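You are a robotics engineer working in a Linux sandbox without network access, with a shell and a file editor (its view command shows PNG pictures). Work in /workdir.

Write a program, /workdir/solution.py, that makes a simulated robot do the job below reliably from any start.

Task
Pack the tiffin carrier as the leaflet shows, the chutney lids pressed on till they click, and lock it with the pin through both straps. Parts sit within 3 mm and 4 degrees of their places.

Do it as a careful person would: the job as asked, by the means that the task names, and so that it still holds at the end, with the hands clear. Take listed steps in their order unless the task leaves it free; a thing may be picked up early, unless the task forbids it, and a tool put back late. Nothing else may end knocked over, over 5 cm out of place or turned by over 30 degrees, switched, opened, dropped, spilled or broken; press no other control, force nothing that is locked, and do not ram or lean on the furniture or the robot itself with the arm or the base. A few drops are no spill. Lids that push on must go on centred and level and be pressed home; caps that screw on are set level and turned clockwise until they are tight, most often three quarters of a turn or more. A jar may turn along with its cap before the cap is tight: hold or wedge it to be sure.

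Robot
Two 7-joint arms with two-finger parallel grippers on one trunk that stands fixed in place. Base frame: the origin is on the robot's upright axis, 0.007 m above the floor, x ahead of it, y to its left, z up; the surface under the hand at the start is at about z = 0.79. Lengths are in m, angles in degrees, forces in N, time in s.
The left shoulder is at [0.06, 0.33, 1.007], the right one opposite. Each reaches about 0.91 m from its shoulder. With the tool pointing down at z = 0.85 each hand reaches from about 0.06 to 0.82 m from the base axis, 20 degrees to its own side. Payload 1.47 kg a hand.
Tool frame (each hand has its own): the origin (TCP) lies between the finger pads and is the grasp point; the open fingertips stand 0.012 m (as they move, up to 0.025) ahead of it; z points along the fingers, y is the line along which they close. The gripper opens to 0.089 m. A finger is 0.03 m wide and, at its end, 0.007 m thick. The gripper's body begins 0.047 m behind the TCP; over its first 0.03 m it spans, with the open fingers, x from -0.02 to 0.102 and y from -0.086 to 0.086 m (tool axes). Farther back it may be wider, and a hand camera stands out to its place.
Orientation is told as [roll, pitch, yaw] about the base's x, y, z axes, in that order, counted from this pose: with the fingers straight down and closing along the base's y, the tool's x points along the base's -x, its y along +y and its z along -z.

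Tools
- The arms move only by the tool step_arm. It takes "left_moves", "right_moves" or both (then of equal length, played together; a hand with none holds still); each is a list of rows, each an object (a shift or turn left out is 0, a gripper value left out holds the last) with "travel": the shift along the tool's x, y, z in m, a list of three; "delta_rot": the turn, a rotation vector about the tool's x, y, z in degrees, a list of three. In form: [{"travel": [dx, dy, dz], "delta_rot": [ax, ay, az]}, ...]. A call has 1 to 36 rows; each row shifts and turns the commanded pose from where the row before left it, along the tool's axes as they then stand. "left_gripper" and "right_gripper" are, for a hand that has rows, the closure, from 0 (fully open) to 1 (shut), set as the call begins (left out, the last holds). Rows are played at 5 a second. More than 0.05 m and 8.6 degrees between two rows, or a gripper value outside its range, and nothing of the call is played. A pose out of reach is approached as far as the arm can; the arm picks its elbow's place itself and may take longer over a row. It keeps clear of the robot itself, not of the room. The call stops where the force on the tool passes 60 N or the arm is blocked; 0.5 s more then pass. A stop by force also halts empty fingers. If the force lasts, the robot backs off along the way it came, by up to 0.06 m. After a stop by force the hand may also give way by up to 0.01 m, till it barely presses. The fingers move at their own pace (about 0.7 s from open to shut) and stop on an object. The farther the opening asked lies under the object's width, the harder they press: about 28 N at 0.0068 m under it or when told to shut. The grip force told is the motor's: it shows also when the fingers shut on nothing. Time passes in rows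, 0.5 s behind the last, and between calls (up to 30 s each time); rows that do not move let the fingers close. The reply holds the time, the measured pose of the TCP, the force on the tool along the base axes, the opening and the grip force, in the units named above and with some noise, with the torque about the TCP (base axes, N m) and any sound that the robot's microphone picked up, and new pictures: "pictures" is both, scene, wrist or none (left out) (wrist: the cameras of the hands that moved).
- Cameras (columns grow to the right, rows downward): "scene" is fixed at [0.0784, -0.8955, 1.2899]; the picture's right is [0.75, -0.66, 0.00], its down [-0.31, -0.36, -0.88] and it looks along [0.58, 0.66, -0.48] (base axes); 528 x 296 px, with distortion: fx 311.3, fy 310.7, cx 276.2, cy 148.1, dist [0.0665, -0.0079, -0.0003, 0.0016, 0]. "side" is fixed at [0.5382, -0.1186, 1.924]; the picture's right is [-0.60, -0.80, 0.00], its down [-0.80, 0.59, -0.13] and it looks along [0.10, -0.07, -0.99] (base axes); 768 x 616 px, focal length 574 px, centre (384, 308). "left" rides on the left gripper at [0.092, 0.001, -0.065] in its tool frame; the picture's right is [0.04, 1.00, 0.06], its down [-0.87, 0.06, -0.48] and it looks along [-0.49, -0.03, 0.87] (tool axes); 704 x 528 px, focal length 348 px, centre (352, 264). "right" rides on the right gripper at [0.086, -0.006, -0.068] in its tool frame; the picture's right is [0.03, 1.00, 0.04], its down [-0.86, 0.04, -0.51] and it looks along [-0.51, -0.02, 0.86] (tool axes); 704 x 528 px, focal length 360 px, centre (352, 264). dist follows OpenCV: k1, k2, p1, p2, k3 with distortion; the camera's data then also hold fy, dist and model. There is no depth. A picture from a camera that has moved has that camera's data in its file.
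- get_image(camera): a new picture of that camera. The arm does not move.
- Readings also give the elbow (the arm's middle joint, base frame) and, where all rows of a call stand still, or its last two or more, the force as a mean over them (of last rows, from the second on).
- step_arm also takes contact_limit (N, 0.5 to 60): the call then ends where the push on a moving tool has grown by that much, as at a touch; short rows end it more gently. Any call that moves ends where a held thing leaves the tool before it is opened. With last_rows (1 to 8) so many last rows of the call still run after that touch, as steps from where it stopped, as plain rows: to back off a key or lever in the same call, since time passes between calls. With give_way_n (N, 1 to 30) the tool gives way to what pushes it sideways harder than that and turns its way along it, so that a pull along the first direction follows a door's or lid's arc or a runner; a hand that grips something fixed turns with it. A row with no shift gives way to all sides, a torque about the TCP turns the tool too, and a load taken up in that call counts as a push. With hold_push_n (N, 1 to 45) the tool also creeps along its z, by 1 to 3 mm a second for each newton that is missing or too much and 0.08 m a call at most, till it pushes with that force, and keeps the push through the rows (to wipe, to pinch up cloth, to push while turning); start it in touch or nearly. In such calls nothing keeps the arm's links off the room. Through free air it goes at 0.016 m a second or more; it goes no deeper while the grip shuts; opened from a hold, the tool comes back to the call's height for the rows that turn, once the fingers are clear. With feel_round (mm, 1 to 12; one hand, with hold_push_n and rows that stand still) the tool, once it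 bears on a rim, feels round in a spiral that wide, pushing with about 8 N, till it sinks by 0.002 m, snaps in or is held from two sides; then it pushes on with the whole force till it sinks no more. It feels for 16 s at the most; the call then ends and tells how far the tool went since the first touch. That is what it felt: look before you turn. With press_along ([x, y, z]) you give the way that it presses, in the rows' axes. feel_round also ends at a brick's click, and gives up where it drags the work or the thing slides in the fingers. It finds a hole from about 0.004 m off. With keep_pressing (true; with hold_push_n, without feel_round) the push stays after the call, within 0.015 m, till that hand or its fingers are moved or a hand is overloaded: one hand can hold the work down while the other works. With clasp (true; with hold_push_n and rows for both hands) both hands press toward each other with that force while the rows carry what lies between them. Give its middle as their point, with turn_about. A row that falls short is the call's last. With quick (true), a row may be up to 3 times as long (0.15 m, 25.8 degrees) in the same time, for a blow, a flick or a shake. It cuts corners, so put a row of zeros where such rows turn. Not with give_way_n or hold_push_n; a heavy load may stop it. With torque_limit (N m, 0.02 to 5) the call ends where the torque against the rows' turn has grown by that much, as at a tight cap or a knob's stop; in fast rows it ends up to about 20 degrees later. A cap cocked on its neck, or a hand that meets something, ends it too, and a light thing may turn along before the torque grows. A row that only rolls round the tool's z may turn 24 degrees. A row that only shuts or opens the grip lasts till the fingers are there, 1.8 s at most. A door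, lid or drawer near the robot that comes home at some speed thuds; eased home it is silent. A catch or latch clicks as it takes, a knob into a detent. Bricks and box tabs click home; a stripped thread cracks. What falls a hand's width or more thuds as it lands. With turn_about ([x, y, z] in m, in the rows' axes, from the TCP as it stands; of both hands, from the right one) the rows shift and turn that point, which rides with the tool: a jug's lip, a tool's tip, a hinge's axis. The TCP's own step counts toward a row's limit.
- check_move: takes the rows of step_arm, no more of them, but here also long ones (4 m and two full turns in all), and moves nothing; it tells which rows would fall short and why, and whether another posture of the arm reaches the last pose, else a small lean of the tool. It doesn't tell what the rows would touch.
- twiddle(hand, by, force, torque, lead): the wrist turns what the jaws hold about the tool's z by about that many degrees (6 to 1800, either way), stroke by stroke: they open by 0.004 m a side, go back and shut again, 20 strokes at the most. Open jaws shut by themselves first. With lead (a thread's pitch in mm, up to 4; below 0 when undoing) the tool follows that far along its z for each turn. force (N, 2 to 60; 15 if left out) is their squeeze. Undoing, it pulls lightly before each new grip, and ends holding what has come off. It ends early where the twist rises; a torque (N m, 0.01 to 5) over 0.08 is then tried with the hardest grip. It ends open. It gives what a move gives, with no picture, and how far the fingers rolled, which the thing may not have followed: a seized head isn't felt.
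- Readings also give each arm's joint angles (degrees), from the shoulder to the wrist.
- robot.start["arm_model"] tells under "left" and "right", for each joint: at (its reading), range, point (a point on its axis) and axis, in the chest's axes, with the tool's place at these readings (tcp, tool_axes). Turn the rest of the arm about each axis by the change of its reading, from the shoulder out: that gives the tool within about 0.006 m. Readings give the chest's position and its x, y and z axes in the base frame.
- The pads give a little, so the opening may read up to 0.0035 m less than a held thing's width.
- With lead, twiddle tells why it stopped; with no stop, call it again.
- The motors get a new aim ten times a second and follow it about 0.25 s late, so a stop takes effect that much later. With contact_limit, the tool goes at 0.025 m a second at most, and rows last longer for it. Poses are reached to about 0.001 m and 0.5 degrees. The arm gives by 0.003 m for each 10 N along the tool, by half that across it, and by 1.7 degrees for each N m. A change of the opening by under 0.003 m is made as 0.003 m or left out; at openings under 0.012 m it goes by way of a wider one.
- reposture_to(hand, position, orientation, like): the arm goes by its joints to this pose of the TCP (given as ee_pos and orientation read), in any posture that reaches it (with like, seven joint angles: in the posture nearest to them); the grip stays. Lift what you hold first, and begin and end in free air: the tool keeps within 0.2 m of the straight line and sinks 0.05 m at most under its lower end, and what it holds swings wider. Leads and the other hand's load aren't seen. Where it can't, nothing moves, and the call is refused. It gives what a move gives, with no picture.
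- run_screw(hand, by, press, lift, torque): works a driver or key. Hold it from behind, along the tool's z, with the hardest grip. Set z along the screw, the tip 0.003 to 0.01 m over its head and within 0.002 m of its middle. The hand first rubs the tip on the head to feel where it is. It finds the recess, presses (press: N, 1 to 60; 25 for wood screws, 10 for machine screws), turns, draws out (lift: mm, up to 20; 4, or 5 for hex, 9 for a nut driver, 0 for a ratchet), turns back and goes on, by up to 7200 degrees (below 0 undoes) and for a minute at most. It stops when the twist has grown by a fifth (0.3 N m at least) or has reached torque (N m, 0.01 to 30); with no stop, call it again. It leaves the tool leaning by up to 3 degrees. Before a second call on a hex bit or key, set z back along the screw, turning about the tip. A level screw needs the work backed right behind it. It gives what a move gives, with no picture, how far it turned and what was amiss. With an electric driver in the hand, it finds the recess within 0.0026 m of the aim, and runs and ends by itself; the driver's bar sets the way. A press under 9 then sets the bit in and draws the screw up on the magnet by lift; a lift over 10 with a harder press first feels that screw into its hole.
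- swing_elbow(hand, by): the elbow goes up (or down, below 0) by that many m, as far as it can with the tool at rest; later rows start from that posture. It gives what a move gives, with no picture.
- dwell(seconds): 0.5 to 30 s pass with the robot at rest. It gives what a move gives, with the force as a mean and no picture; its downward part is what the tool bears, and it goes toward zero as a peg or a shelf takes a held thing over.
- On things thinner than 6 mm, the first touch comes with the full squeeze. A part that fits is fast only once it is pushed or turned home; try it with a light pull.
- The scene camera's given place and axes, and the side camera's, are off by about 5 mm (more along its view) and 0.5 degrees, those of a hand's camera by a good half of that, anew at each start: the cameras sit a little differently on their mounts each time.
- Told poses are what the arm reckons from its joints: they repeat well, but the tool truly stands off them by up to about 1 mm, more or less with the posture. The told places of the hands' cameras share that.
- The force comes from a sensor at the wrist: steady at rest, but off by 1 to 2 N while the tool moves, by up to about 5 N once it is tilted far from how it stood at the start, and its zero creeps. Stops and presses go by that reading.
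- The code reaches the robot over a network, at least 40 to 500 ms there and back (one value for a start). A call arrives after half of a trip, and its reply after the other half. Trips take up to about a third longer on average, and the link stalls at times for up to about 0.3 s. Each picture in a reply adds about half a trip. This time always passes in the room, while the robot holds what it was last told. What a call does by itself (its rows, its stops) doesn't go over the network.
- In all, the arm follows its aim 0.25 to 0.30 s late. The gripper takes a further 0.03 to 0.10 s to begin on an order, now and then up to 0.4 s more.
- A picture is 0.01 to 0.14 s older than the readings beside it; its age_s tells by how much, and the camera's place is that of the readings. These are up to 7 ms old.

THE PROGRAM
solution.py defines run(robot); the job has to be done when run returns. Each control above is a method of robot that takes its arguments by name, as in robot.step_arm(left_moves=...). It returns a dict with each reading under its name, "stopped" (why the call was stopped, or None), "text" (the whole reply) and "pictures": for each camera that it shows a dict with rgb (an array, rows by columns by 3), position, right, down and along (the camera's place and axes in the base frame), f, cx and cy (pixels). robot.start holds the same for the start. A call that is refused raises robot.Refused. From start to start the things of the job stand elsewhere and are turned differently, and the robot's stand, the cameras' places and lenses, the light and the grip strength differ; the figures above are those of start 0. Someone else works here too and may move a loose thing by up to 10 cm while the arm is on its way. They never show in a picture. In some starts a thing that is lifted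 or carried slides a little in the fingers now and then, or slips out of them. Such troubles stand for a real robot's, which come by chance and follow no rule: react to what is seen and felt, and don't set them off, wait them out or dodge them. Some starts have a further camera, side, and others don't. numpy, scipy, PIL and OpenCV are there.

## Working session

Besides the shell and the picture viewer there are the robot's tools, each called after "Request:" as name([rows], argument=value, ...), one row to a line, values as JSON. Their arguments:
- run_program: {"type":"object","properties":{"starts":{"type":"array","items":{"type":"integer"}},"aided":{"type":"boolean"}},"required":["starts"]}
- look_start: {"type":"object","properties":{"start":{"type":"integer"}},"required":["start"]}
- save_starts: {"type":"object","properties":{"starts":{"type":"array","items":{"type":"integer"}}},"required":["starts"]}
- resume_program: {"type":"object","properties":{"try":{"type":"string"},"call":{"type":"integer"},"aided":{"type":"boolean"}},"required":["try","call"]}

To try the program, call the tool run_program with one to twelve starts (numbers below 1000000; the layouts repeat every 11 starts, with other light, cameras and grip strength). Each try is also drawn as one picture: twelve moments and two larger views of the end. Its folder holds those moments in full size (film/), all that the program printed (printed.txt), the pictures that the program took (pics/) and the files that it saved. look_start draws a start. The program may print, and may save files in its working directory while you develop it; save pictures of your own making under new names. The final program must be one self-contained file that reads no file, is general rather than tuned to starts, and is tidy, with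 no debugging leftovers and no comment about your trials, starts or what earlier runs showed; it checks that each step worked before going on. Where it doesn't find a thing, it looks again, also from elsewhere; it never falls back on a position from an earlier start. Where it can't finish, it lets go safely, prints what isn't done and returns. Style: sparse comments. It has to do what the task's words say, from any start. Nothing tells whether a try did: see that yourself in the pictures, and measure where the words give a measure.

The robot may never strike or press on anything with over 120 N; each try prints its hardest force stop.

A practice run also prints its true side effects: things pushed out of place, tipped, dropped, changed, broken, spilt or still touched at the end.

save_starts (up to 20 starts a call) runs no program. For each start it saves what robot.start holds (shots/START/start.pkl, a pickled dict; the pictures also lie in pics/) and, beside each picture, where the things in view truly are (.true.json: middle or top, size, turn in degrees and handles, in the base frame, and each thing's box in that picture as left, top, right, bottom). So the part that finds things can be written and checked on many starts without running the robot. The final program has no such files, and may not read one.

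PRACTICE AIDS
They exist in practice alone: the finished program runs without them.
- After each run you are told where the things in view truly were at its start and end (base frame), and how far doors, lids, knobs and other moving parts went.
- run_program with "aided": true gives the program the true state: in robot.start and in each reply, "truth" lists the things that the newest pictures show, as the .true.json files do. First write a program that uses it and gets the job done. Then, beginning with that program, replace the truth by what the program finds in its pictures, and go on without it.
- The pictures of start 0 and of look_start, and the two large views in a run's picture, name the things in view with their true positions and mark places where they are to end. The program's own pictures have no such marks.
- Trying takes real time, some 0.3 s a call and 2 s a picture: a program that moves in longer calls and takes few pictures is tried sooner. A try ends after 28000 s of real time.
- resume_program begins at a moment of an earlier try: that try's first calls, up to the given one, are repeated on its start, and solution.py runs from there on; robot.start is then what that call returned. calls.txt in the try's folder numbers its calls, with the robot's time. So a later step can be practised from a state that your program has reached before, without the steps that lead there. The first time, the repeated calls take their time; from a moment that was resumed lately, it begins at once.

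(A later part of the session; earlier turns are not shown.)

```bash
cd /workdir && cat src/c_things.py src/a_geom.py
```

```text
# Outlines of the round parts: (radius, height) in mm at scale 1.
PROFILE = {
    'ring': [(59, 0)],
    'tin': [(59.45, 44.3)],
    'lid': [(59.45, 5)],
    'frame': [(59.15, 7.2)],
    'pot': [(20.9, 23.9)],
    'cap': [(24.4, 0.7), (24.6, 8), (24.35, 10.1)],
    'dish': [(81.7, 17.8)],
    'idli': [(20.5, 4.2), (22, 9.3), (21.85, 12.1), (20.5, 13.8)],
}
STRAP_IN, STRAP_OUT, STRAP_HALF, STRAP_TOP = 61, 64, 11.3, 110.3
HOLE_HEIGHT, HOLE_PLAY = 97.2, 1.4
HANDLE_HEIGHT, CAP_TOP = 39.5, 10.7
PIN_HEAD, PIN_TIP = 13, 158
LEAF = 3.7
CLEAR_EDGE = 0.42
# The edges of a wide open finger as the hand's camera sees them: from, to and outward, in the tool frame.
FINGER_EDGES = np.array([((15.45, 51.85, -3), (15.45, 51.85, 9), (1, 1, 0)), ((14.9, 47.8, 10.4), (14.9, 50.5, 10.4), (1, 0, 1)),
                         ((-12, 44.25, 10.15), (11, 44.25, 10.15), (0, -1, 1)),
                         ((-14.75, 44.65, -22), (-14.75, 44.65, 7), (-1, -1, 0))])
# The room that they take: rings (inner radius, outer radius, top) and boxes (from x, to x, half width, top).
RINGS = {
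    'tin': [(56, 59, 44.5), (51, 59, 7.5)],
    'lid': [(-59, 59, 6), (-35, 35, 10)],
    'frame': [(-59, 59, 7.2)],
    'pot': [(-21.5, 21.5, 24)],
    'cap': [(-25, 25, 10.7)],
    'dish': [(66.5, 82, 7), (69.5, 82, 11), (72.5, 82, 19.3)],
    'idli': [(-22, 22, 15), (-17, 17, 19.7)],
}
BOXES = {
    'lid': [(-35, 35, 7, 46)],
    'frame': [(STRAP_IN, STRAP_OUT, STRAP_HALF, STRAP_TOP), (-STRAP_OUT, -STRAP_IN, STRAP_HALF, STRAP_TOP)],
    'pin': [(-PIN_TIP, 0, 3.5, 3.5), (-PIN_HEAD, PIN_HEAD, 7, 7)],
}


def lathe_outline(profile, eye):
    """The silhouette of a turned shape as points, tangents and outward directions."""
    r, z = np.transpose(profile)
    out = heading(np.arange(0, 360, np.clip(norm(eye - UP * z[0]) / r[0], 1.5, 5)))
    spread = (r - (out @ eye)[:, None]) / np.maximum(eye[2] - z, 1)
    k = spread.argmax(1)
    return out * r[k, None] + UP * z[k, None], np.cross(UP, out), out


def line_outline(a, b, out, count):
    points = a + (b - a) * ((np.arange(count) + 0.5) / count)[:, None]
    return points, np.tile(b - a, (count, 1)), np.tile(out, (count, 1))


def rod_outlines(a, b, radius, eye, count):
    out = unit(np.cross(b - a, eye - a))
    return [line_outline(a + k * radius * out, b + k * radius * out, k * out, count) for k in (-1, 1)]


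def box_outlines(box, eye, spacing):
    """The edges of an upright box that are seen against the background, its foot left out."""
    lines = []
    for axis, i, j in itertools.product(range(3), (0, 1), (0, 1)):
        u, v = (axis + 1) % 3, (axis + 2) % 3
        ends, out = np.array(box, float), np.zeros(3)
        ends[:, u], ends[:, v], out[u], out[v] = box[i][u], box[j][v], 2 * i - 1, 2 * j - 1
        facing = (eye - ends[0]) * out > 0
        if facing[u] != facing[v] and out[2] >= 0:
            lines.append(line_outline(*ends, out, 1 + int(norm(ends[1] - ends[0]) / spacing)))
    return lines


def hull_of(kind):
    """Points all round a part, in its own axes."""
    points = [heading(np.arange(0, 360, 15)) * r + UP * z for _, r, top in RINGS.get(kind, []) for z in (0, top)]
    for a, b, half, top in BOXES.get(kind, []):
        low = -top if kind == 'pin' else 0
        points.append(list(itertools.product(np.linspace(a, b, 2 + (b - a) // 15), (-half, half), (low, top / 2, top))))
    return np.concatenate(points + [np.zeros((1, 3))])


def outside(a, b):
    return np.hypot(np.maximum(a, 0), np.maximum(b, 0)) + np.minimum(np.maximum(a, b), 0)


def joined(lines):
    return [np.concatenate(part) for part in zip(*lines)]


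class Thing:
    """A part with its pose: p is the middle of its foot."""

    def __init__(self, kind, p, scale, yaw=0.0, cue='solid'):
        self.kind, self.p, self.scale, self.cue = kind, np.array(p, float), scale, cue
        self.R = turn(UP * yaw)
        self.name = cue + ' pot' if kind == 'pot' else kind
        self.filled, self.packed = 0.0, False
        self.hull = hull_of(kind) * scale * MM

    @property
    def yaw(self):
        return bearing(self.R[:, 0])

    def world(self, points):
        return self.p + np.asarray(points, float) @ self.R.T * self.scale * MM

    def local(self, points):
        return (points - self.p) @ self.R / (self.scale * MM)

    def outline_points(self):
        return self.hull @ self.R.T + self.p

    def distance(self, points):
        """From points to the thing, taken as solid all the way down."""
        x, y, z = np.moveaxis(self.local(points), -1, 0)
        r = np.hypot(x, y)
        pieces = [(np.maximum(a - r, r - b), z - top) for a, b, top in RINGS.get(self.kind, [])]
        pieces += [(outside(np.maximum(a - x, x - b), abs(y) - half), z - top) for a, b, half, top in BOXES.get(self.kind, [])]
        return np.min([outside(*piece) for piece in pieces], 0) * self.scale * MM

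    def footprint_distance(self, points):
        if self.kind == 'pin':
            return self.distance(points)
        return norm((points - self.p) * FLAT) - norm(self.hull * FLAT).max()

    def outlines(self, view):
        eye = self.local(view.eye)
        if self.kind == 'fingers':
            return [(joined([line_outline(*edge * [1, side, 1], 8) for edge in FINGER_EDGES for side in (-1, 1)]), 'dim')]
        if self.kind == 'pin':
            head = rod_outlines(-X * PIN_HEAD, X * PIN_HEAD, 6.5, eye, 14)
            end = X * (PIN_HEAD - 0.6) + UP * 6 * np.sign(PIN_HEAD - eye[0])
            head.append(line_outline(end - 2 * Y, end + 2 * Y, X, 6))
            point = -X * (PIN_TIP + 0.5)
            tip = [line_outline(point + 1.3 * k * Y, point + 8 * X + 2.7 * k * Y, k * Y, 6) for k in (-1, 1)]
            tip.append(line_outline(point - Y / 2, point + Y / 2, -X, 12))
            shaft = rod_outlines(-X * 18, X * (12 - PIN_TIP), 2.7, eye, 40)
            # Over the lid, steel lies on steel.
            return [(joined(head), 'dark'), (joined(tip if self.packed else shaft + tip), 'solid')]
        glare = 0.3 * (self.cue == 'any' and self.kind in ('cap', 'idli'))
        parts = [(lathe_outline(np.subtract(PROFILE[self.kind], (glare, 0)), eye), self.cue)]
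        if self.kind == 'tin' and self.cue == 'any':
            outer, inner, floor = (lathe_outline([ring], eye) for ring in ((59, 45), (56, 45), (52.5, 4)))
            open_to_view = norm((floor[0] + (eye - floor[0]) * 41 / (eye[2] - 4)) * FLAT) < 55
            parts = [(joined([outer, inner, [part[open_to_view] for part in floor]]), 'any')]
        if self.kind == 'lid':
            # On the carrier, the tins lie behind its near edge.
            rim = [part[(parts[0][0][2] @ eye < 59) | (not self.packed)] for part in parts[0][0]]
            ends = [UP * HANDLE_HEIGHT + k * X * 19 for k in (-1, 1)]
            parts = [(rim, self.cue), (joined(rod_outlines(*ends, 6.5, eye, 14)), 'dark')]
        if self.kind == 'frame':
            straps = [line for a, b, half, top in BOXES['frame']
                      for line in box_outlines([[a, -half, max(25, self.filled + 2)], [b, half, top]], eye, 2)]
            # Only their inner faces can be told from the table by colour; the outer ones mirror it.
            parts = parts * (not self.filled) + [(joined(straps), 'solid' if self.filled and norm(eye[:2]) < 60 else 'any')]
        return parts

    def traced(self, view):
        """Each outline as points, their normals in the picture, the px per m across them, and its cue."""
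        for (points, tangent, out), cue in self.outlines(view):
            points = self.world(points)
            across = unit(np.cross(tangent @ self.R.T, points - view.eye))
            across *= np.sign(np.sum(across * (out @ self.R.T), 1))[:, None]
            normal = across @ view.axes[:, :2]
            gain = view.f / np.maximum((points - view.eye) @ view.axes[:, 2], 0.01) / np.maximum(norm(normal), 0.01)
            yield points, unit(normal), across * gain[:, None], cue

    def contrast(self, views, shifts=np.zeros((1, 3)), which=slice(None)):
        """How well the outlines match the views with the thing shifted by each of these."""
        total, count = 0.0, 0.0
        for view in views:
            for points, normal, gain, cue in list(self.traced(view))[which]:
                uv, gap = view.project(points + shifts[:, None]), normal * np.maximum(1.8, 1.3 * MM * norm(gain))[:, None]
                seen = sample(view.clear, uv) > 0.99
                total, count = total + np.sum(seen * view.differ(uv - gap, uv + gap, cue), 1), count + seen.sum(1)
        return total / np.maximum(count, 35)

    def seek(self, views, span, reluctance=3):
        """Jumps to the best match within `span` mm, sideways."""
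        shifts = Grid(1.5 * MM, [-span * MM] * 2, [span * MM] * 2).points(0).reshape(-1, 3)
        shifts = shifts[norm(shifts) <= span * MM]
        self.p = self.p + shifts[np.argmax(self.contrast(views, shifts) - reluctance * norm(shifts))]

    def spin(self, views, yaws):
        """Takes the turn at which its handle, straps or shaft match best; returns the match."""
        scores = []
        for yaw in yaws:
            self.R = turn(UP * yaw)
            scores.append(self.contrast(views, which=slice(-1, None))[0])
        self.R = turn(UP * yaws[np.argmax(scores)])
        return max(scores)

    def measure(self, view, reach):
        """Outline points in view, px per m across the outline, px to the edge found, its quality."""
        rows = [np.zeros((0, 8))]
        for points, normal, gain, cue in self.traced(view):
            uv = view.project(points)
            seen = (sample(view.clear, uv) > 0.99) | (self.kind == 'fingers')
            if seen.any():
                span = max(2.0, reach * np.median(norm(gain[seen])))
                rows.append(np.c_[(points[seen], gain[seen]) + view.edges(uv[seen], normal[seen], span, cue)])
        rows = np.concatenate(rows)
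        return rows[:, :3], rows[:, 3:6], rows[:, 6], rows[:, 7]

    def fit(self, views, reach, shift=(20, 20, 0), twist=(0, 0, 0), about=None):
        """Fits the pose to the views and returns the share of the outline found.

        It may change by about `shift` mm and `twist` degrees, along the axes and round the point of `about`.
        """
        sigma, total = np.r_[np.multiply(shift, MM), np.radians(twist)] / 2, np.zeros(6)
        pivot, axes = about or (self.p, np.eye(3))
        for span in np.r_[np.geomspace(reach, 1.2, 5), 1.2]:
            points, gain, offset, quality = map(np.concatenate, zip(*(self.measure(v, span * MM) for v in views)))
            if len(points) < 15:
                return 0.0
            step = robust_solve(np.c_[gain @ axes, np.cross(points - pivot, gain) @ axes], offset, quality, sigma, -total,
                                0.7 + span * MM * np.median(norm(gain)) / 3)
            spin, total = turn(np.degrees(axes @ step[3:])), total + step
            self.p, self.R = pivot + axes @ step[:3] + spin @ (self.p - pivot), spin @ self.R
            pivot = pivot + axes @ step[:3]
        return float(np.mean((quality > 0.25) & (abs(offset) < 1 + 0.4 * MM * norm(gain))))

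    def sight(self, view):
        """Moves a small thing to the clearest disc near it and tells whether there is one; on steel, faint edges are everywhere."""
        (radius, top), found = np.multiply(max(PROFILE[self.kind]), self.scale * MM), []
        peaks = disc_peaks([view], self.cue, [radius], self.p[2] + top, Grid(MM, self.p[:2] - 0.06, self.p[:2] + 0.06), 0.15)
        for p in [self.p] + [centre - UP * top for centre, _, _ in peaks if norm((centre - self.p) * FLAT) < radius][:4]:
            twin = copy.copy(self)
            twin.p = p
            if twin.fit([view], 4, (8, 8, 0)):
                _, gain, offset, quality = twin.measure(view, 1.2 * MM)
                found.append((np.mean(quality * (abs(offset) < 1 + 0.4 * MM * norm(gain))), twin.p))
        sharpness, self.p = max([(CLEAR_EDGE, self.p)] + found, key=lambda f: f[0])
        return sharpness > CLEAR_EDGE


def robust_solve(J, offset, quality, sigma, pull, tolerance):
    """Least squares with outliers damped; the prior draws the answer to `pull` within `sigma`."""
    x = np.zeros(len(sigma))
    A = J * sigma
    for width in np.geomspace(max(tolerance, 1.5 * np.median(abs(offset))), tolerance, 6):
        w = quality / (1 + ((offset - A @ x) / width) ** 2) ** 2
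        x = np.linalg.solve(A.T @ (A * w[:, None]) + np.eye(len(x)), A.T @ (w * offset) + pull / np.maximum(sigma, 1e-12))
    return x * sigma


def calibrate(views, rings):
    """Adjusts the rings and the cameras' errors till all the views agree, also with the open fingers in them."""
    lenses = list({id(v.lens): v.lens for v in views}.values())
    base = 9 * len(lenses)
    spread = np.r_[np.array([2.5, 2.5, 5]) * MM, [0.005] * 3, [MM] * 3] / 4
    sigma = np.r_[np.tile(spread, len(lenses)), np.tile([0.02, 0.02, 0.02, 0.2], len(rings))]
    for reach in (14, 9, 5, 3, 2, 1.5):
        rows = []
        for view in views:
            fingers = Thing('fingers', view.p, 1)
            fingers.R = view.R
            for k, thing in enumerate(rings + [fingers] * (view.width > OPEN - 0.5 * MM and reach < 4)):
                points, gain, offset, quality = thing.measure(view, reach * MM)
                J, i = np.zeros((len(points), len(sigma))), 9 * lenses.index(view.lens)
                J[:, i:i + 6] = -np.c_[gain @ view.axes, np.cross(points - view.eye, gain) @ view.axes]
                if thing is not fingers:
                    J[:, i + 6:i + 9] = -gain
                    J[:, base + 4 * k:base + 4 * k + 4] = np.c_[gain, np.sum(gain * (points - thing.p), 1) / thing.scale]
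                rows.append(np.c_[J, offset, quality])
        rows = np.concatenate(rows)
        pull = np.r_[-np.concatenate([lens.error for lens in lenses]), np.zeros(4 * len(rings))]
        step = robust_solve(rows[:, :-2], rows[:, -2], rows[:, -1], sigma, pull, 0.7 + reach / 4)
        for lens, change in zip(lenses, step[:base].reshape(-1, 9)):
            lens.error += change
        for ring, change in zip(rings, step[base:].reshape(-1, 4)):
            ring.p, ring.scale = ring.p + change[:3], ring.scale + change[3]
        for view in views:
            view.refresh()
"""Packs and locks a tiffin carrier with two arms, guided by the hand cameras and by touch."""
import collections
import contextlib
import copy
import functools
import itertools
import math

import cv2
import numpy as np
from scipy import ndimage
from scipy.spatial.transform import Rotation

MM = 0.001
X, Y, UP = np.eye(3)
FLAT = np.array([1.0, 1.0, 0.0])
DOWN = np.diag([-1.0, 1.0, -1.0])
OPEN = 0.0889
# The gripper's body, the camera and the wrist as boxes in the tool frame.
HAND_BOXES = list(np.array([((-25, -50, -77), (25, 50, -47)), ((62, -32, -110), (118, 32, -48)), ((-38, -52, -150), (38, 52, -77)),
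                            ((-55, -20, -125), (75, 20, -82)), ((-45, -45, -290), (45, 45, -150))]) * MM)


def norm(v):
    return np.linalg.norm(v, axis=-1)


def unit(v):
    return v / np.maximum(norm(v), 1e-12)[..., None]


def turn(vector):
    return Rotation.from_rotvec(np.array(vector, float), degrees=True).as_matrix()


def turn_of(R):
    return Rotation.from_matrix(R).as_rotvec(degrees=True)


def heading(angle):
    a = np.radians(angle)
    return np.stack([np.cos(a), np.sin(a), 0 * a], -1)


def bearing(v):
    return math.degrees(math.atan2(v[1], v[0]))


def wrap(angle, period=360):
    return (angle + period / 2) % period - period / 2


def swing(a, b):
    """The shortest rotation vector that takes direction a to direction b."""
    axis = np.cross(a, b)
    return unit(axis) * math.degrees(math.atan2(norm(axis), a @ b))


def hand_axes(facing, lean=0.0, side=0.0):
    """Tool axes with the camera toward `facing`; a lean swings the fingertips that way."""
    return turn(UP * (facing + 180)) @ DOWN @ turn(X * side) @ turn(Y * lean)


def tip_length(width):
    """How far the fingertips stand ahead of the TCP."""
    return math.sqrt(0.055 ** 2 - (width / 2 - 0.009) ** 2) - 0.030


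def finger_boxes(width):
    """The fingers as (low corner, high corner) boxes in the tool frame."""
    steps = [(15, 7, 0, 38), (8, 13, 7, 44), (13, 13, 38, 70), (9, 44, 69, 95)]
    steps += [(9, up - 27, up, up + 5) for up in range(44, 69, 5)]
    boxes = []
    for half, thick, near, far in steps:
        for side in (-1, 1):
            ys = sorted((side * width / 2, side * (width / 2 + thick * MM)))
            tip = tip_length(width)
            boxes.append(np.array([[-half * MM, ys[0], tip - far * MM], [half * MM, ys[1], tip - near * MM]]))
    return boxes


def corners(box):
    return np.array(list(itertools.product(*np.transpose(box))))


@functools.lru_cache(maxsize=None)
def hand_points(width_mm, spacing):
    """Points on the hand in the tool frame, and the least gap that each must keep."""
    points, gaps = [], []
    for k, box in enumerate(finger_boxes(width_mm * MM) + HAND_BOXES):
        step = spacing * (1 if k < 19 else 2)
        grid = np.meshgrid(*(np.linspace(a, b, 2 + int((b - a) / step)) for a, b in box.T))
        cloud = np.stack(grid, -1).reshape(-1, 3)
        points.append(cloud[((cloud == box[0])[:, :2].any(1)) | (cloud == box[1]).any(1)])
        gaps.append(np.full(len(points[-1]), 0.5 * MM if k < 4 else 2.5 * MM))
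    return np.concatenate(points), np.concatenate(gaps)
```

```bash
cd /workdir && cat src/d_arm.py src/f_plan.py
```

```text
class Snag(Exception):
    """A step did not go as planned; it may be tried again after a fresh look."""


def facing_and_tilt(R):
    tilt = swing(-UP, R[:, 2])
    return bearing(turn(-tilt) @ R[:, 0]), tilt


class Arm:
    def __init__(self, robot, readings, name):
        self.robot, self.readings, self.name = robot, readings, name
        self.side = 1 if name == 'left' else -1
        self.shoulder = np.array(readings['chest position']) + [0.06, 0.33 * self.side, 0]
        self.lens = Lens()
        self.load, self.hold, self.gripped, self.origin = None, None, None, None
        self.heard = ''
        self.view = None
        self.aim = self.p, self.R

    @property
    def p(self):
        return self.readings[self.name + '_ee_pos'] + self.lens.error[6:]

    @property
    def R(self):
        return Rotation.from_euler('xyz', self.readings[self.name + '_orientation'], degrees=True).as_matrix() @ DOWN

    @property
    def width(self):
        return self.readings[self.name + '_gripper_width']

    @property
    def squeeze(self):
        return self.readings[self.name + '_grasp_force']

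    @property
    def force(self):
        return np.array(self.readings.get(self.name + '_mean force') or self.readings[self.name + '_wrist_force'], float)

    @property
    def moment(self):
        return np.array(self.readings[self.name + '_moment'], float)

    @property
    def holding(self):
        return bool(self.load) and self.width > 0.5 * self.gripped[0] and self.squeeze > 0.3 * self.gripped[1]

    @property
    def wound(self):
        """How far the shoulder has turned away from the plain, elbow-up posture."""
        return abs(self.readings[self.name + '_joint angles'][0] + self.side * self.azimuth(self.p, self.R))

    @property
    def clicked(self):
        return 'snap' in self.heard or 'click' in self.heard

    def slack(self, p, R):
        """How far a pose lies inside the arm's reach."""
        wrist = p - 0.247 * R[:, 2] - self.shoulder
        along = wrist @ R[:, 2]
        return 0.649 - np.hypot(along, np.sqrt(np.maximum(norm(wrist) ** 2 - along ** 2, 0)) - 0.076)

    def azimuth(self, p, R):
        return bearing(p - 0.247 * R[:, 2] - self.shoulder)

    def twist(self, p, R):
        """The turn of the last joint from its middle; it cannot pass 180."""
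        return wrap(facing_and_tilt(R)[0] - self.azimuth(p, R))

    def within_reach(self, p, R):
        for _ in range(40):
            short = 0.008 - self.slack(p, R)
            if short < 0.5 * MM:
                break
            p = p - short * heading(self.azimuth(p, R))
        return p

    def line(self, start, goal, step=0.04, angle=8.0):
        """Poses along a straight line, turning the way that the last joint allows."""
        (a, b), tilts = ([self.azimuth(*e) + self.twist(*e) for e in (start, goal)],
                         [facing_and_tilt(e[1])[1] for e in (start, goal)])
        sweep = 1.1 * abs(b - a) + norm(tilts[1] - tilts[0])
        count = max(1, math.ceil(norm(goal[0] - start[0]) / step), math.ceil(sweep / angle))
        return [(start[0] + (goal[0] - start[0]) * f, turn(tilts[0] + (tilts[1] - tilts[0]) * f) @ hand_axes(a + (b - a) * f))
                for f in np.arange(1, count + 1) / count]

    def note(self, reply):
        self.readings.pop(self.name + '_mean force', None)
        self.readings.update(reply)
        self.heard += str(reply.get('heard') or '')
        if self.load:
            self.load.p, self.load.R = self.p + self.R @ self.hold[0], self.R @ self.hold[1]

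    def take(self, thing):
        """From now on the thing rides with the tool, as it stands now."""
        if thing is not self.load:
            self.gripped, self.origin = (self.width, self.squeeze), (thing.p, thing.R)
        self.load, self.hold = thing, (self.R.T @ (thing.p - self.p), self.R.T @ thing.R)

    def putting(self, p, R, rise=0.0):
        """The tool pose that puts the load at this pose, or `rise` above it."""
        axes = R @ self.hold[1].T
        return p - axes @ self.hold[0] + UP * rise, axes

    def play(self, poses, width=None, rest=0, pressing=False, **options):
        """Moves through the poses; returns why it stopped early, or None."""
        (p, R), rows, stopped = self.aim, [], None
        for p1, R1 in poses:
            count = max(1, math.ceil(norm(p1 - p) / 0.049), math.ceil(norm(turn_of(R.T @ R1)) / 8.5))
            shift, spin = (p1 - p) / count, turn_of(R.T @ R1) / count
            for _ in range(count):
                rows.append({'travel': (R.T @ shift).tolist(), 'delta_rot': spin.tolist()})
                p, R = p + shift, R @ turn(spin)
        rows += [{'travel': [0, 0, 0]}] * rest
        if width is not None:
            options[self.name + '_gripper'] = float(np.clip(1 - width / OPEN, 0, 1))
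        while rows and not stopped:
            self.note(self.robot.step_arm(**{self.name + '_moves': rows[:36]}, **options))
            rows, stopped = rows[36:], self.readings['stopped']
        # Rows add to the pose last commanded, which the readings only hint at.
        trust = min(0.25 + 4 * norm(p - self.aim[0]), 0.8) if norm(self.p - p) < 3 * MM else 1
        trust = 1 if stopped else 0 if pressing else trust
        self.aim = p + trust * (self.p - p), turn(trust * turn_of(self.R @ R.T)) @ R
        if self.load and not self.holding:
            # The fingers may yet close on it again.
            self.note(self.robot.dwell(seconds=1.5))
            raise Snag('the %s slipped in the fingers' % self.load.kind)
        if poses and 'left the tool' in (stopped or ''):
            gaps = [norm(p - self.p) + norm(turn_of(R @ self.R.T)) / 300 for p, R in poses]
            return self.play(poses[np.argmin(gaps):], width, rest, pressing, **options)
        return stopped

    def go(self, p, R=None, step=0.04, **options):
        return self.play(self.line(self.aim, (p, self.aim[1] if R is None else R), step), **options)

    def shift(self, by, **options):
        return self.go(self.aim[0] + by, **options)

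    def grip(self, width):
        self.play([], width, rest=1)

    def look(self):
        self.play([], rest=1, pictures='wrist')
        self.view = View(self.readings['pictures'][self.name], self.lens, self.p, self.R, self.width)
        return self.view

    def chain(self, angles):
        """The tool's pose and the joints' points and axes at these joint angles."""
        model, chest = self.robot.start['arm_model'][self.name], self.robot.start['chest position']
        R, shift, points, axes = np.array(self.robot.start['chest axes'], float).T, np.array(chest, float), [], []
        for point, axis, change in zip(np.array(model['point']), unit(np.array(model['axis'])), angles - model['at']):
            points.append(R @ point + shift)
            axes.append(R @ axis)
            R = R @ turn(axis * change)
            shift = points[-1] - R @ point
        return R @ model['tcp'] + shift, R @ np.transpose(model['tool_axes']), np.array(points), np.array(axes)

    def unwind(self, p, R):
        """Goes to a pose with the elbow up and the last joint near its middle."""
        angles = np.array([-self.side * self.azimuth(p, R), 0, 0, 90, 0, 70, 0])
        for _ in range(80):
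            p1, R1, points, axes = self.chain(angles)
            J = np.vstack([np.cross(axes, p1 - points).T, 0.3 * axes.T])
            miss = np.r_[p - p1, 0.3 * np.radians(turn_of(R @ R1.T))]
            change = np.degrees(J.T @ np.linalg.solve(J @ J.T + 1e-4 * np.eye(6), miss))
            angles += change / max(1, abs(change).max() / 10)
        orientation = Rotation.from_matrix(R @ DOWN).as_euler('xyz', degrees=True)
        self.note(self.robot.reposture_to(hand=self.name, position=p.tolist(), orientation=orientation.tolist(),
                                          like=angles.tolist()))
        self.aim = self.p, self.R


Grasp = collections.namedtuple('Grasp', 'p R width cost')
# Per kind, in mm: how much wider than the thing the fingers stand when they come, and when they leave.
SPARE = {'tin': (18, 12), 'frame': (20, 14), 'lid': (24, 16), 'pin': (13, 13), 'pot': (12, 5), 'cap': (12, 5), 'idli': (7, 4)}
BERTH, ASTRIDE = 0.022, 0.034


def grasps_of(thing):
    """Ways to hold a thing, as tool poses in its axes."""
    mm, kind = thing.scale * MM, thing.kind
    width = {'tin': 3 * mm + 2 * MM, 'frame': 3 * mm, 'lid': 13 * mm, 'pin': 12.5 * mm,
             'pot': 43 * mm, 'cap': 49.5 * mm, 'idli': 43.7 * mm}[kind]
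    if kind == 'tin':
        ways = [(0, 0, 0, Y * k * (57.5 * mm - 0.8 * MM) + UP * (44.5 * mm - 11 * MM), 11) for k in (-1, 1)]
    elif kind == 'frame':
        ways = [(facing, 0, 0, X * k * 62.5 * mm + UP * (STRAP_TOP * mm - 16 * MM), 16) for k in (-1, 1) for facing in (-90, 90)]
    elif kind == 'lid':
        ways = [(0, side, 0, UP * HANDLE_HEIGHT * mm, 12) for side in (0, -12, 12, -24, 24, -36, 36)]
    elif kind == 'pin':
        ways = [(facing, side, 0, X * max(2 * MM, 17 * MM - PIN_HEAD * mm), None)
                for facing in (180, 0) for side in range(-15, 16, 3)]
    else:
        shifts = (0, -3, 3, -6, 6, -9, 9) if kind == 'idli' else (0, -6, 6)
        ways = [(0, 0, shift, UP * {'pot': 20, 'cap': 7, 'idli': 10.5}[kind] * mm, None) for shift in shifts]
    grasps, leans = [], (0, 7, 14, 21, 29, 37, 45, -7, -14, -21, -29, -37) + (3.5, 10.5, 17.5) * (kind == 'idli')
    for (facing, side, shift, centre, depth), lean in itertools.product(ways, leans):
        R = hand_axes(facing, lean, side)
        centre = centre + R[:, 0] * shift * MM
        if depth is None:
            lowest = {'pot': 8 * MM, 'cap': 2 * MM, 'idli': 2.5 * MM, 'pin': 0.8 * MM - 6 * mm}[kind]
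            corner = 15 * MM * abs(R[2, 0]) + (width / 2 + 7 * MM) * abs(R[2, 1])
            depth = (centre[2] - corner - lowest) / -R[2, 2] / MM
        if depth > (2.4 if kind == 'pin' else 1):
            cost = (abs(lean) + 1.5 * abs(side)) / 45 + abs(shift) / 25 + (max(0, 5 - depth) / 4 + (facing == 0)) * (kind == 'pin')
            grasps.append(Grasp(centre + R[:, 2] * (depth * MM - tip_length(width)), R, width, cost))
    return sorted(grasps, key=lambda g: g.cost)


def alike(kind, p, R):
    """The poses that are as good as this one, the part being symmetric."""
    step = {'lid': 180, 'frame': 360, 'pin': 360, 'idli': 5}.get(kind, 10)
    return [(p, R @ turn(UP * yaw)) for yaw in range(0, 360, step)]


class Planner:
    def __init__(self, scene):
        self.scene = scene

    @property
    def above_parts(self):
        return self.scene.z + 0.06 * self.scene.scale

    def gap(self, p, R, width, ignore=(), spacing=7 * MM):
        points, least = hand_points(round(width / MM), spacing)
        points = points @ R.T + p
        above = points[least > MM, 2].min() - self.scene.z - 5 * MM
        return min(above, np.min(self.scene.clearance(points, ignore) - least))

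    def best_pose(self, arm, thing, grasp, poses, spare, rise, floor=-math.inf):
        """Of these poses of the thing, the one that suits the arm and the grasp best, and its merit up to 2."""
        options = []
        for pose in poses:
            p, R = pose[0] + pose[1] @ grasp.p, pose[1] @ grasp.R
            slack = min(arm.slack(p, R), arm.slack(p + UP * rise, R))
            if slack > 8 * MM and abs(arm.twist(p, R)) < 158:
                options.append((min(slack / 0.05, 1) - max(0, abs(arm.twist(p, R)) - 60) / 400, p, R, pose))
        best = floor, None
        for ease, p, R, pose in sorted(options, key=lambda o: -o[0]):
            if ease + 1 <= best[0]:
                break
            gap = self.gap(p, R, grasp.width + spare * MM, [thing])
            merit = ease + 1 - 3 * math.exp(-gap / (3 * MM))
            if gap > -1.5 * MM and merit > best[0]:
                best = merit, pose
        return best

    def choose(self, arms, thing, goals, rise):
        """The arm, grasp and the thing's poses for taking it to one of the goals, or None."""
        best, plan = -math.inf, None
        come, leave = SPARE[thing.kind]
        starts, tall = alike(thing.kind, thing.p, thing.R), min(thing.hull[:, 2].max(), 0.035) + 0.01
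        for grasp, arm in itertools.product(grasps_of(thing), arms):
            need = best + grasp.cost + 0.02
            there, start = self.best_pose(arm, thing, grasp, starts, leave if thing.packed else come, tall, need - 2)
            if start:
                here, goal = self.best_pose(arm, thing, grasp, goals, leave, rise, need - there)
                if goal:
                    best, plan = there + here - grasp.cost, (arm, grasp, start, goal)
        return plan

    def room_for(self, thing, points):
        """How far these points of a thing keep from the other things and from the table's edge."""
        return min(self.scene.clearance(points, [thing]).min(), self.scene.grid.read(self.scene.inland, points).min())

    def ways_out(self, arm, pin):
        """Shifts along the table that bring a pin into the open and its head near the arm, best first."""
        def merit(way):
            return min(self.room_for(pin, pin.outline_points() + way), 0.06) - max(norm((pin.p + way - arm.shoulder) * FLAT), 0.62)

        return sorted((heading(a) * length for a in range(0, 360, 15) for length in (0.06, 0.12)), key=merit, reverse=True)[:20]

    def pinch(self, arms, pin, ways):
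        """An arm, a tool pose with the corners of the pads astride a pin's shaft, and the first way that it can go, or None."""
        points, poses = pin.outline_points(), []
        for x, facing, skew, lean in itertools.product(range(-40, -141, -25), (180, 0), range(-45, 46, 15), (20, 32, 45, -20, -32)):
            spot, R = pin.world(X * x), hand_axes(pin.yaw + facing + skew, lean)
            p = spot * FLAT + UP * (self.scene.z + 0.7 * MM) - R @ [math.copysign(15 * MM, -R[2, 0]), 0, tip_length(ASTRIDE)]
            # Pads that stand askew to the pin swing it round as they close.
            swung = np.array([spot + (points - spot) @ turn(UP * a).T for a in np.linspace(0, skew, 6)])
            poses.append((abs(lean) + 2 * abs(skew) + abs(x + 65) / 2, p, R, swung))
        least = min(self.room_for(pin, points) - MM, 0.012)
        for way, (_, p, R, swung), arm in itertools.product(ways, sorted(poses, key=lambda pose: pose[0]), arms):
            path = [p + UP * 0.03, p, p + way / 2, p + way]
            if (all(arm.slack(q, R) > 8 * MM and abs(arm.twist(q, R)) < 158 for q in path)
                    and self.room_for(pin, np.r_[swung, np.linspace(swung[-1], swung[-1] + way, 9)]) > least
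                    and all(self.gap(q, R, ASTRIDE, [pin]) > 0 for q in path)):
                return arm, p, R, way

    def route(self, arm, p, R, width):
        """Poses from where the arm is to a goal, as low as keeps the hand and its load clear."""
        body = hand_points(round(max(width, arm.width) / MM), 14 * MM)[0]
        if arm.load:
            body = np.r_[body, (arm.load.outline_points() - arm.p) @ arm.R]
        start, goal = (arm.p, arm.R), (p, R)

        def margin(stops):
            poses = [start] + [q for a, b in zip(stops, stops[1:]) for q in arm.line(a, b, 0.015, 6)]
            clouds = np.array([body @ R1.T + arm.within_reach(p1, R1) for p1, R1 in poses])
            gaps = self.scene.clearance(clouds, [arm.load]).min(1)
            way = np.r_[0, np.cumsum(norm(np.diff(clouds, axis=0) * FLAT).mean(1))]
            return np.min(gaps - np.minimum(BERTH, np.minimum(gaps[0] + way / 2, gaps[-1] + (way[-1] - way) / 2)))

        best = -math.inf, None
        low = max(arm.p[2], p[2])
        if norm((p - arm.p) * FLAT) > 0.05:
            low = max(low, self.above_parts - min((body @ Q[2]).min() for Q in (arm.R, R)))
        for back, z in itertools.product((0, 0.1, 0.2), np.arange(low, max(low, self.scene.z + 0.42) + 0.01, 0.025)):
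            over = [(arm.within_reach(q * FLAT + UP * z, Q), Q) for q, Q in (start, goal)]
            aside = [(q - heading(arm.azimuth(q, Q)) * min(back, norm((q - arm.shoulder) * FLAT) - 0.36), Q) for q, Q in over]
            stops = [start, over[0]] + aside * (back > 0) + [over[1], goal]
            found = margin(stops)
            if found > best[0] + MM:
                best = found, stops
            if best[0] > -2 * MM:
                break
        if best[0] < -0.024:
            raise Snag('the way is not clear')
        stops, pace = best[1], (0.03, 7) if arm.load else (0.045, 8.3)
        if arm.load and norm((p - arm.p) * FLAT) > 0.15:
            lower = self.drape(arm, body, stops)
            stops = lower if margin(lower) > min(best[0], 0) - 3 * MM else stops
        poses = [start]
        for a, b in zip(stops, stops[1:]):
            if norm(a[0] - b[0]) > 0.1 * MM or not np.allclose(a[1], b[1]):
                corner = len(poses) > 1 and unit(poses[-1][0] - poses[-2][0]) @ unit(b[0] - a[0]) < 0.7
                poses += poses[-1:] * int(corner) + [(arm.within_reach(*q), q[1]) for q in arm.line(a, b, *pace)]
        return poses[1:] + [goal] * 2

    def drape(self, arm, body, stops):
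        """Lets the level part of a route down to just above what lies under it."""
        height = stops[1][0][2]
        level = [(p * FLAT + UP * height, R) for p, R in stops[:1] + stops[2:-2] + stops[-1:]]
        poses = level[:1] + [q for a, b in zip(level, level[1:]) for q in arm.line(a, b, 0.025, 6)]
        clouds = np.array([body @ R.T + p for p, R in poses])
        drops = clouds[..., 2].min(1) - self.above_parts
        tight = drops > 0
        while tight.any():
            tight[tight] = self.scene.clearance((clouds - UP * drops[:, None, None])[tight], [arm.load]).min(1) < BERTH
            drops[tight] -= 0.012
            tight &= drops > 0
        drops = ndimage.minimum_filter1d(np.maximum(drops, 0), 3)
        for end in (0, -1):
            drops[end] = min(drops[end], height - stops[end][0][2])
        index = np.arange(len(drops))
        drops = np.min(drops + 0.05 * abs(index - index[:, None]), 1)
        return stops[:1] + [(p - UP * drop, R) for (p, R), drop in zip(poses, drops)] + stops[-1:]

    def viewpoint(self, arm, points, axes, direction, distance, beside=None):
        """A tool pose, with one of these axes, from which the camera sees the points along about that direction."""
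        last = copy.copy(arm.view)
        last.width = arm.width
        last.refresh()
        carried = (arm.load.outline_points() - arm.p) @ arm.R if arm.load else np.zeros((1, 3))
        last.paint(last.clear, carried @ last.R.T + last.p, 0, 5)
        clear = cv2.blur(last.clear, (41, 41), borderType=cv2.BORDER_CONSTANT) ** 2
        pixels = np.array(list(itertools.product(np.linspace(0.18, 0.82, 7), np.linspace(0.15, 0.75, 6)))) * clear.shape[::-1]
        rays = np.tile(unit(last.ray(pixels)) @ last.R, (3, 1))
        far = np.repeat([1, 1.25, 1.6], len(pixels))
        options = []
        for R in axes:
            ps = points.mean(0) - ((last.eye - last.p) @ last.R + rays * far[:, None] * distance) @ R.T
            seen = sample(clear, last.project((points - ps[:, None]) @ R @ last.R.T + last.p)).mean(1)
            merit = (5 * seen - 1.5 * norm(rays @ R.T - direction) - 0.8 * far - 1.5 * norm(ps - arm.p)
                     - norm(turn_of(R @ arm.R.T)) / 200)
            if arm.load:
                merit -= 12 * np.maximum(0.09 - self.scene.grid.read(self.scene.inland, ps + R @ carried.mean(0)), 0)
            options += [(m, p, R) for m, p, slack in zip(merit, ps, arm.slack(ps, R)) if slack > 0.012]
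        border = np.max((hand_points(30, 14 * MM)[0] @ beside.R[1] + beside.p[1]) * arm.side) + 0.04 if beside else -math.inf
        for _, p, R in sorted(options, key=lambda o: -o[0]):
            cloud = np.r_[hand_points(round(arm.width / MM), 14 * MM)[0], carried] @ R.T + p
            if (abs(arm.twist(p, R)) < 162 and cloud[:, 2].min() > self.scene.z + 0.02
                    and np.min(cloud[:, 1] * arm.side) > border and self.scene.clearance(cloud, [arm.load]).min() > 0.018):
                return p, R
        raise Snag('there is no place to look from')

    def free_poses(self, arms, thing, avoid):
        """Handy poses in which to put a thing down on the table, away from the point `avoid`."""
        scene = self.scene
        cells = scene.grid.points(scene.z + 2 * MM)
        room = np.min([scene.inland, scene.room[0], norm((cells - avoid) * FLAT) - STRAP_OUT * scene.scale * MM - 0.01]
                      + [other.footprint_distance(cells) for other in scene.things if other is not thing], 0)
        reaches = [np.maximum(norm((cells - a.shoulder) * FLAT), 0.6) for a in arms]
        far = np.min([r + max(0, norm((thing.p - a.shoulder) * FLAT) - 0.74) for r, a in zip(reaches, arms)], 0)
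        far += 0.15 * norm(cells - thing.p) + (reaches[-1] if thing.kind == 'pin' else 0)
        poses = []
        for yaw in range(0, 360, 30):
            R = turn(UP * (yaw + thing.yaw))
            spare = np.min([scene.grid.read(room, cells + point) for point in np.unique(thing.hull * FLAT, axis=0) @ R.T], 0)
            cost = np.where(spare > 0.014, far - np.minimum(spare, 0.035), np.inf)
            for _ in range(3):
                if np.isfinite(cost.min()):
                    spot = cells[np.unravel_index(cost.argmin(), cost.shape)]
                    poses.append((spot * FLAT + UP * (thing.p[2] if thing.kind == 'pin' else scene.z), R))
                    cost[norm(cells - spot) < 0.1] = np.inf
        return poses

    def work_site(self, arms, frame):
        """Where the frame should stand for both hands to reach it, its turn there, and what is in the way."""
        scene, radius = self.scene, STRAP_OUT * self.scene.scale * MM
        cells = scene.grid.points(scene.z)
        fixed = np.min([scene.room[0]] + [dish.footprint_distance(cells) for dish in scene.all('dish')], 0)
        loose = [t for t in scene.things if t.kind not in ('frame', 'dish') and not t.packed]
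        blocks = np.array([t.footprint_distance(cells) < radius + 0.016 for t in loose])
        far = np.max([norm((cells - a.shoulder) * FLAT) for a in arms], 0)
        cost = (np.maximum(far - 0.57, 0) / 0.07) ** 2 + blocks.sum(0) + np.maximum(0.16 - scene.room[9], 0) / 0.04
        cost += np.maximum(radius + 0.035 - scene.inland, 0) / 0.03
        cost[(scene.inland < radius + 0.012) | (fixed < radius + 0.015)] = np.inf
        at = np.unravel_index(cost.argmin(), cost.shape)

        def pin_room(yaw):
            lane = cells[at] + (np.linspace(0, 240, 20)[:, None] * heading(yaw) + UP * HOLE_HEIGHT) * scene.scale * MM
            return min(scene.clearance(lane, scene.things).min(), 0.08) - abs(yaw + 90) / 3000

        return cells[at], max(range(-130, -49, 10), key=pin_room), [t for t, b in zip(loose, blocks) if b[at]]
```

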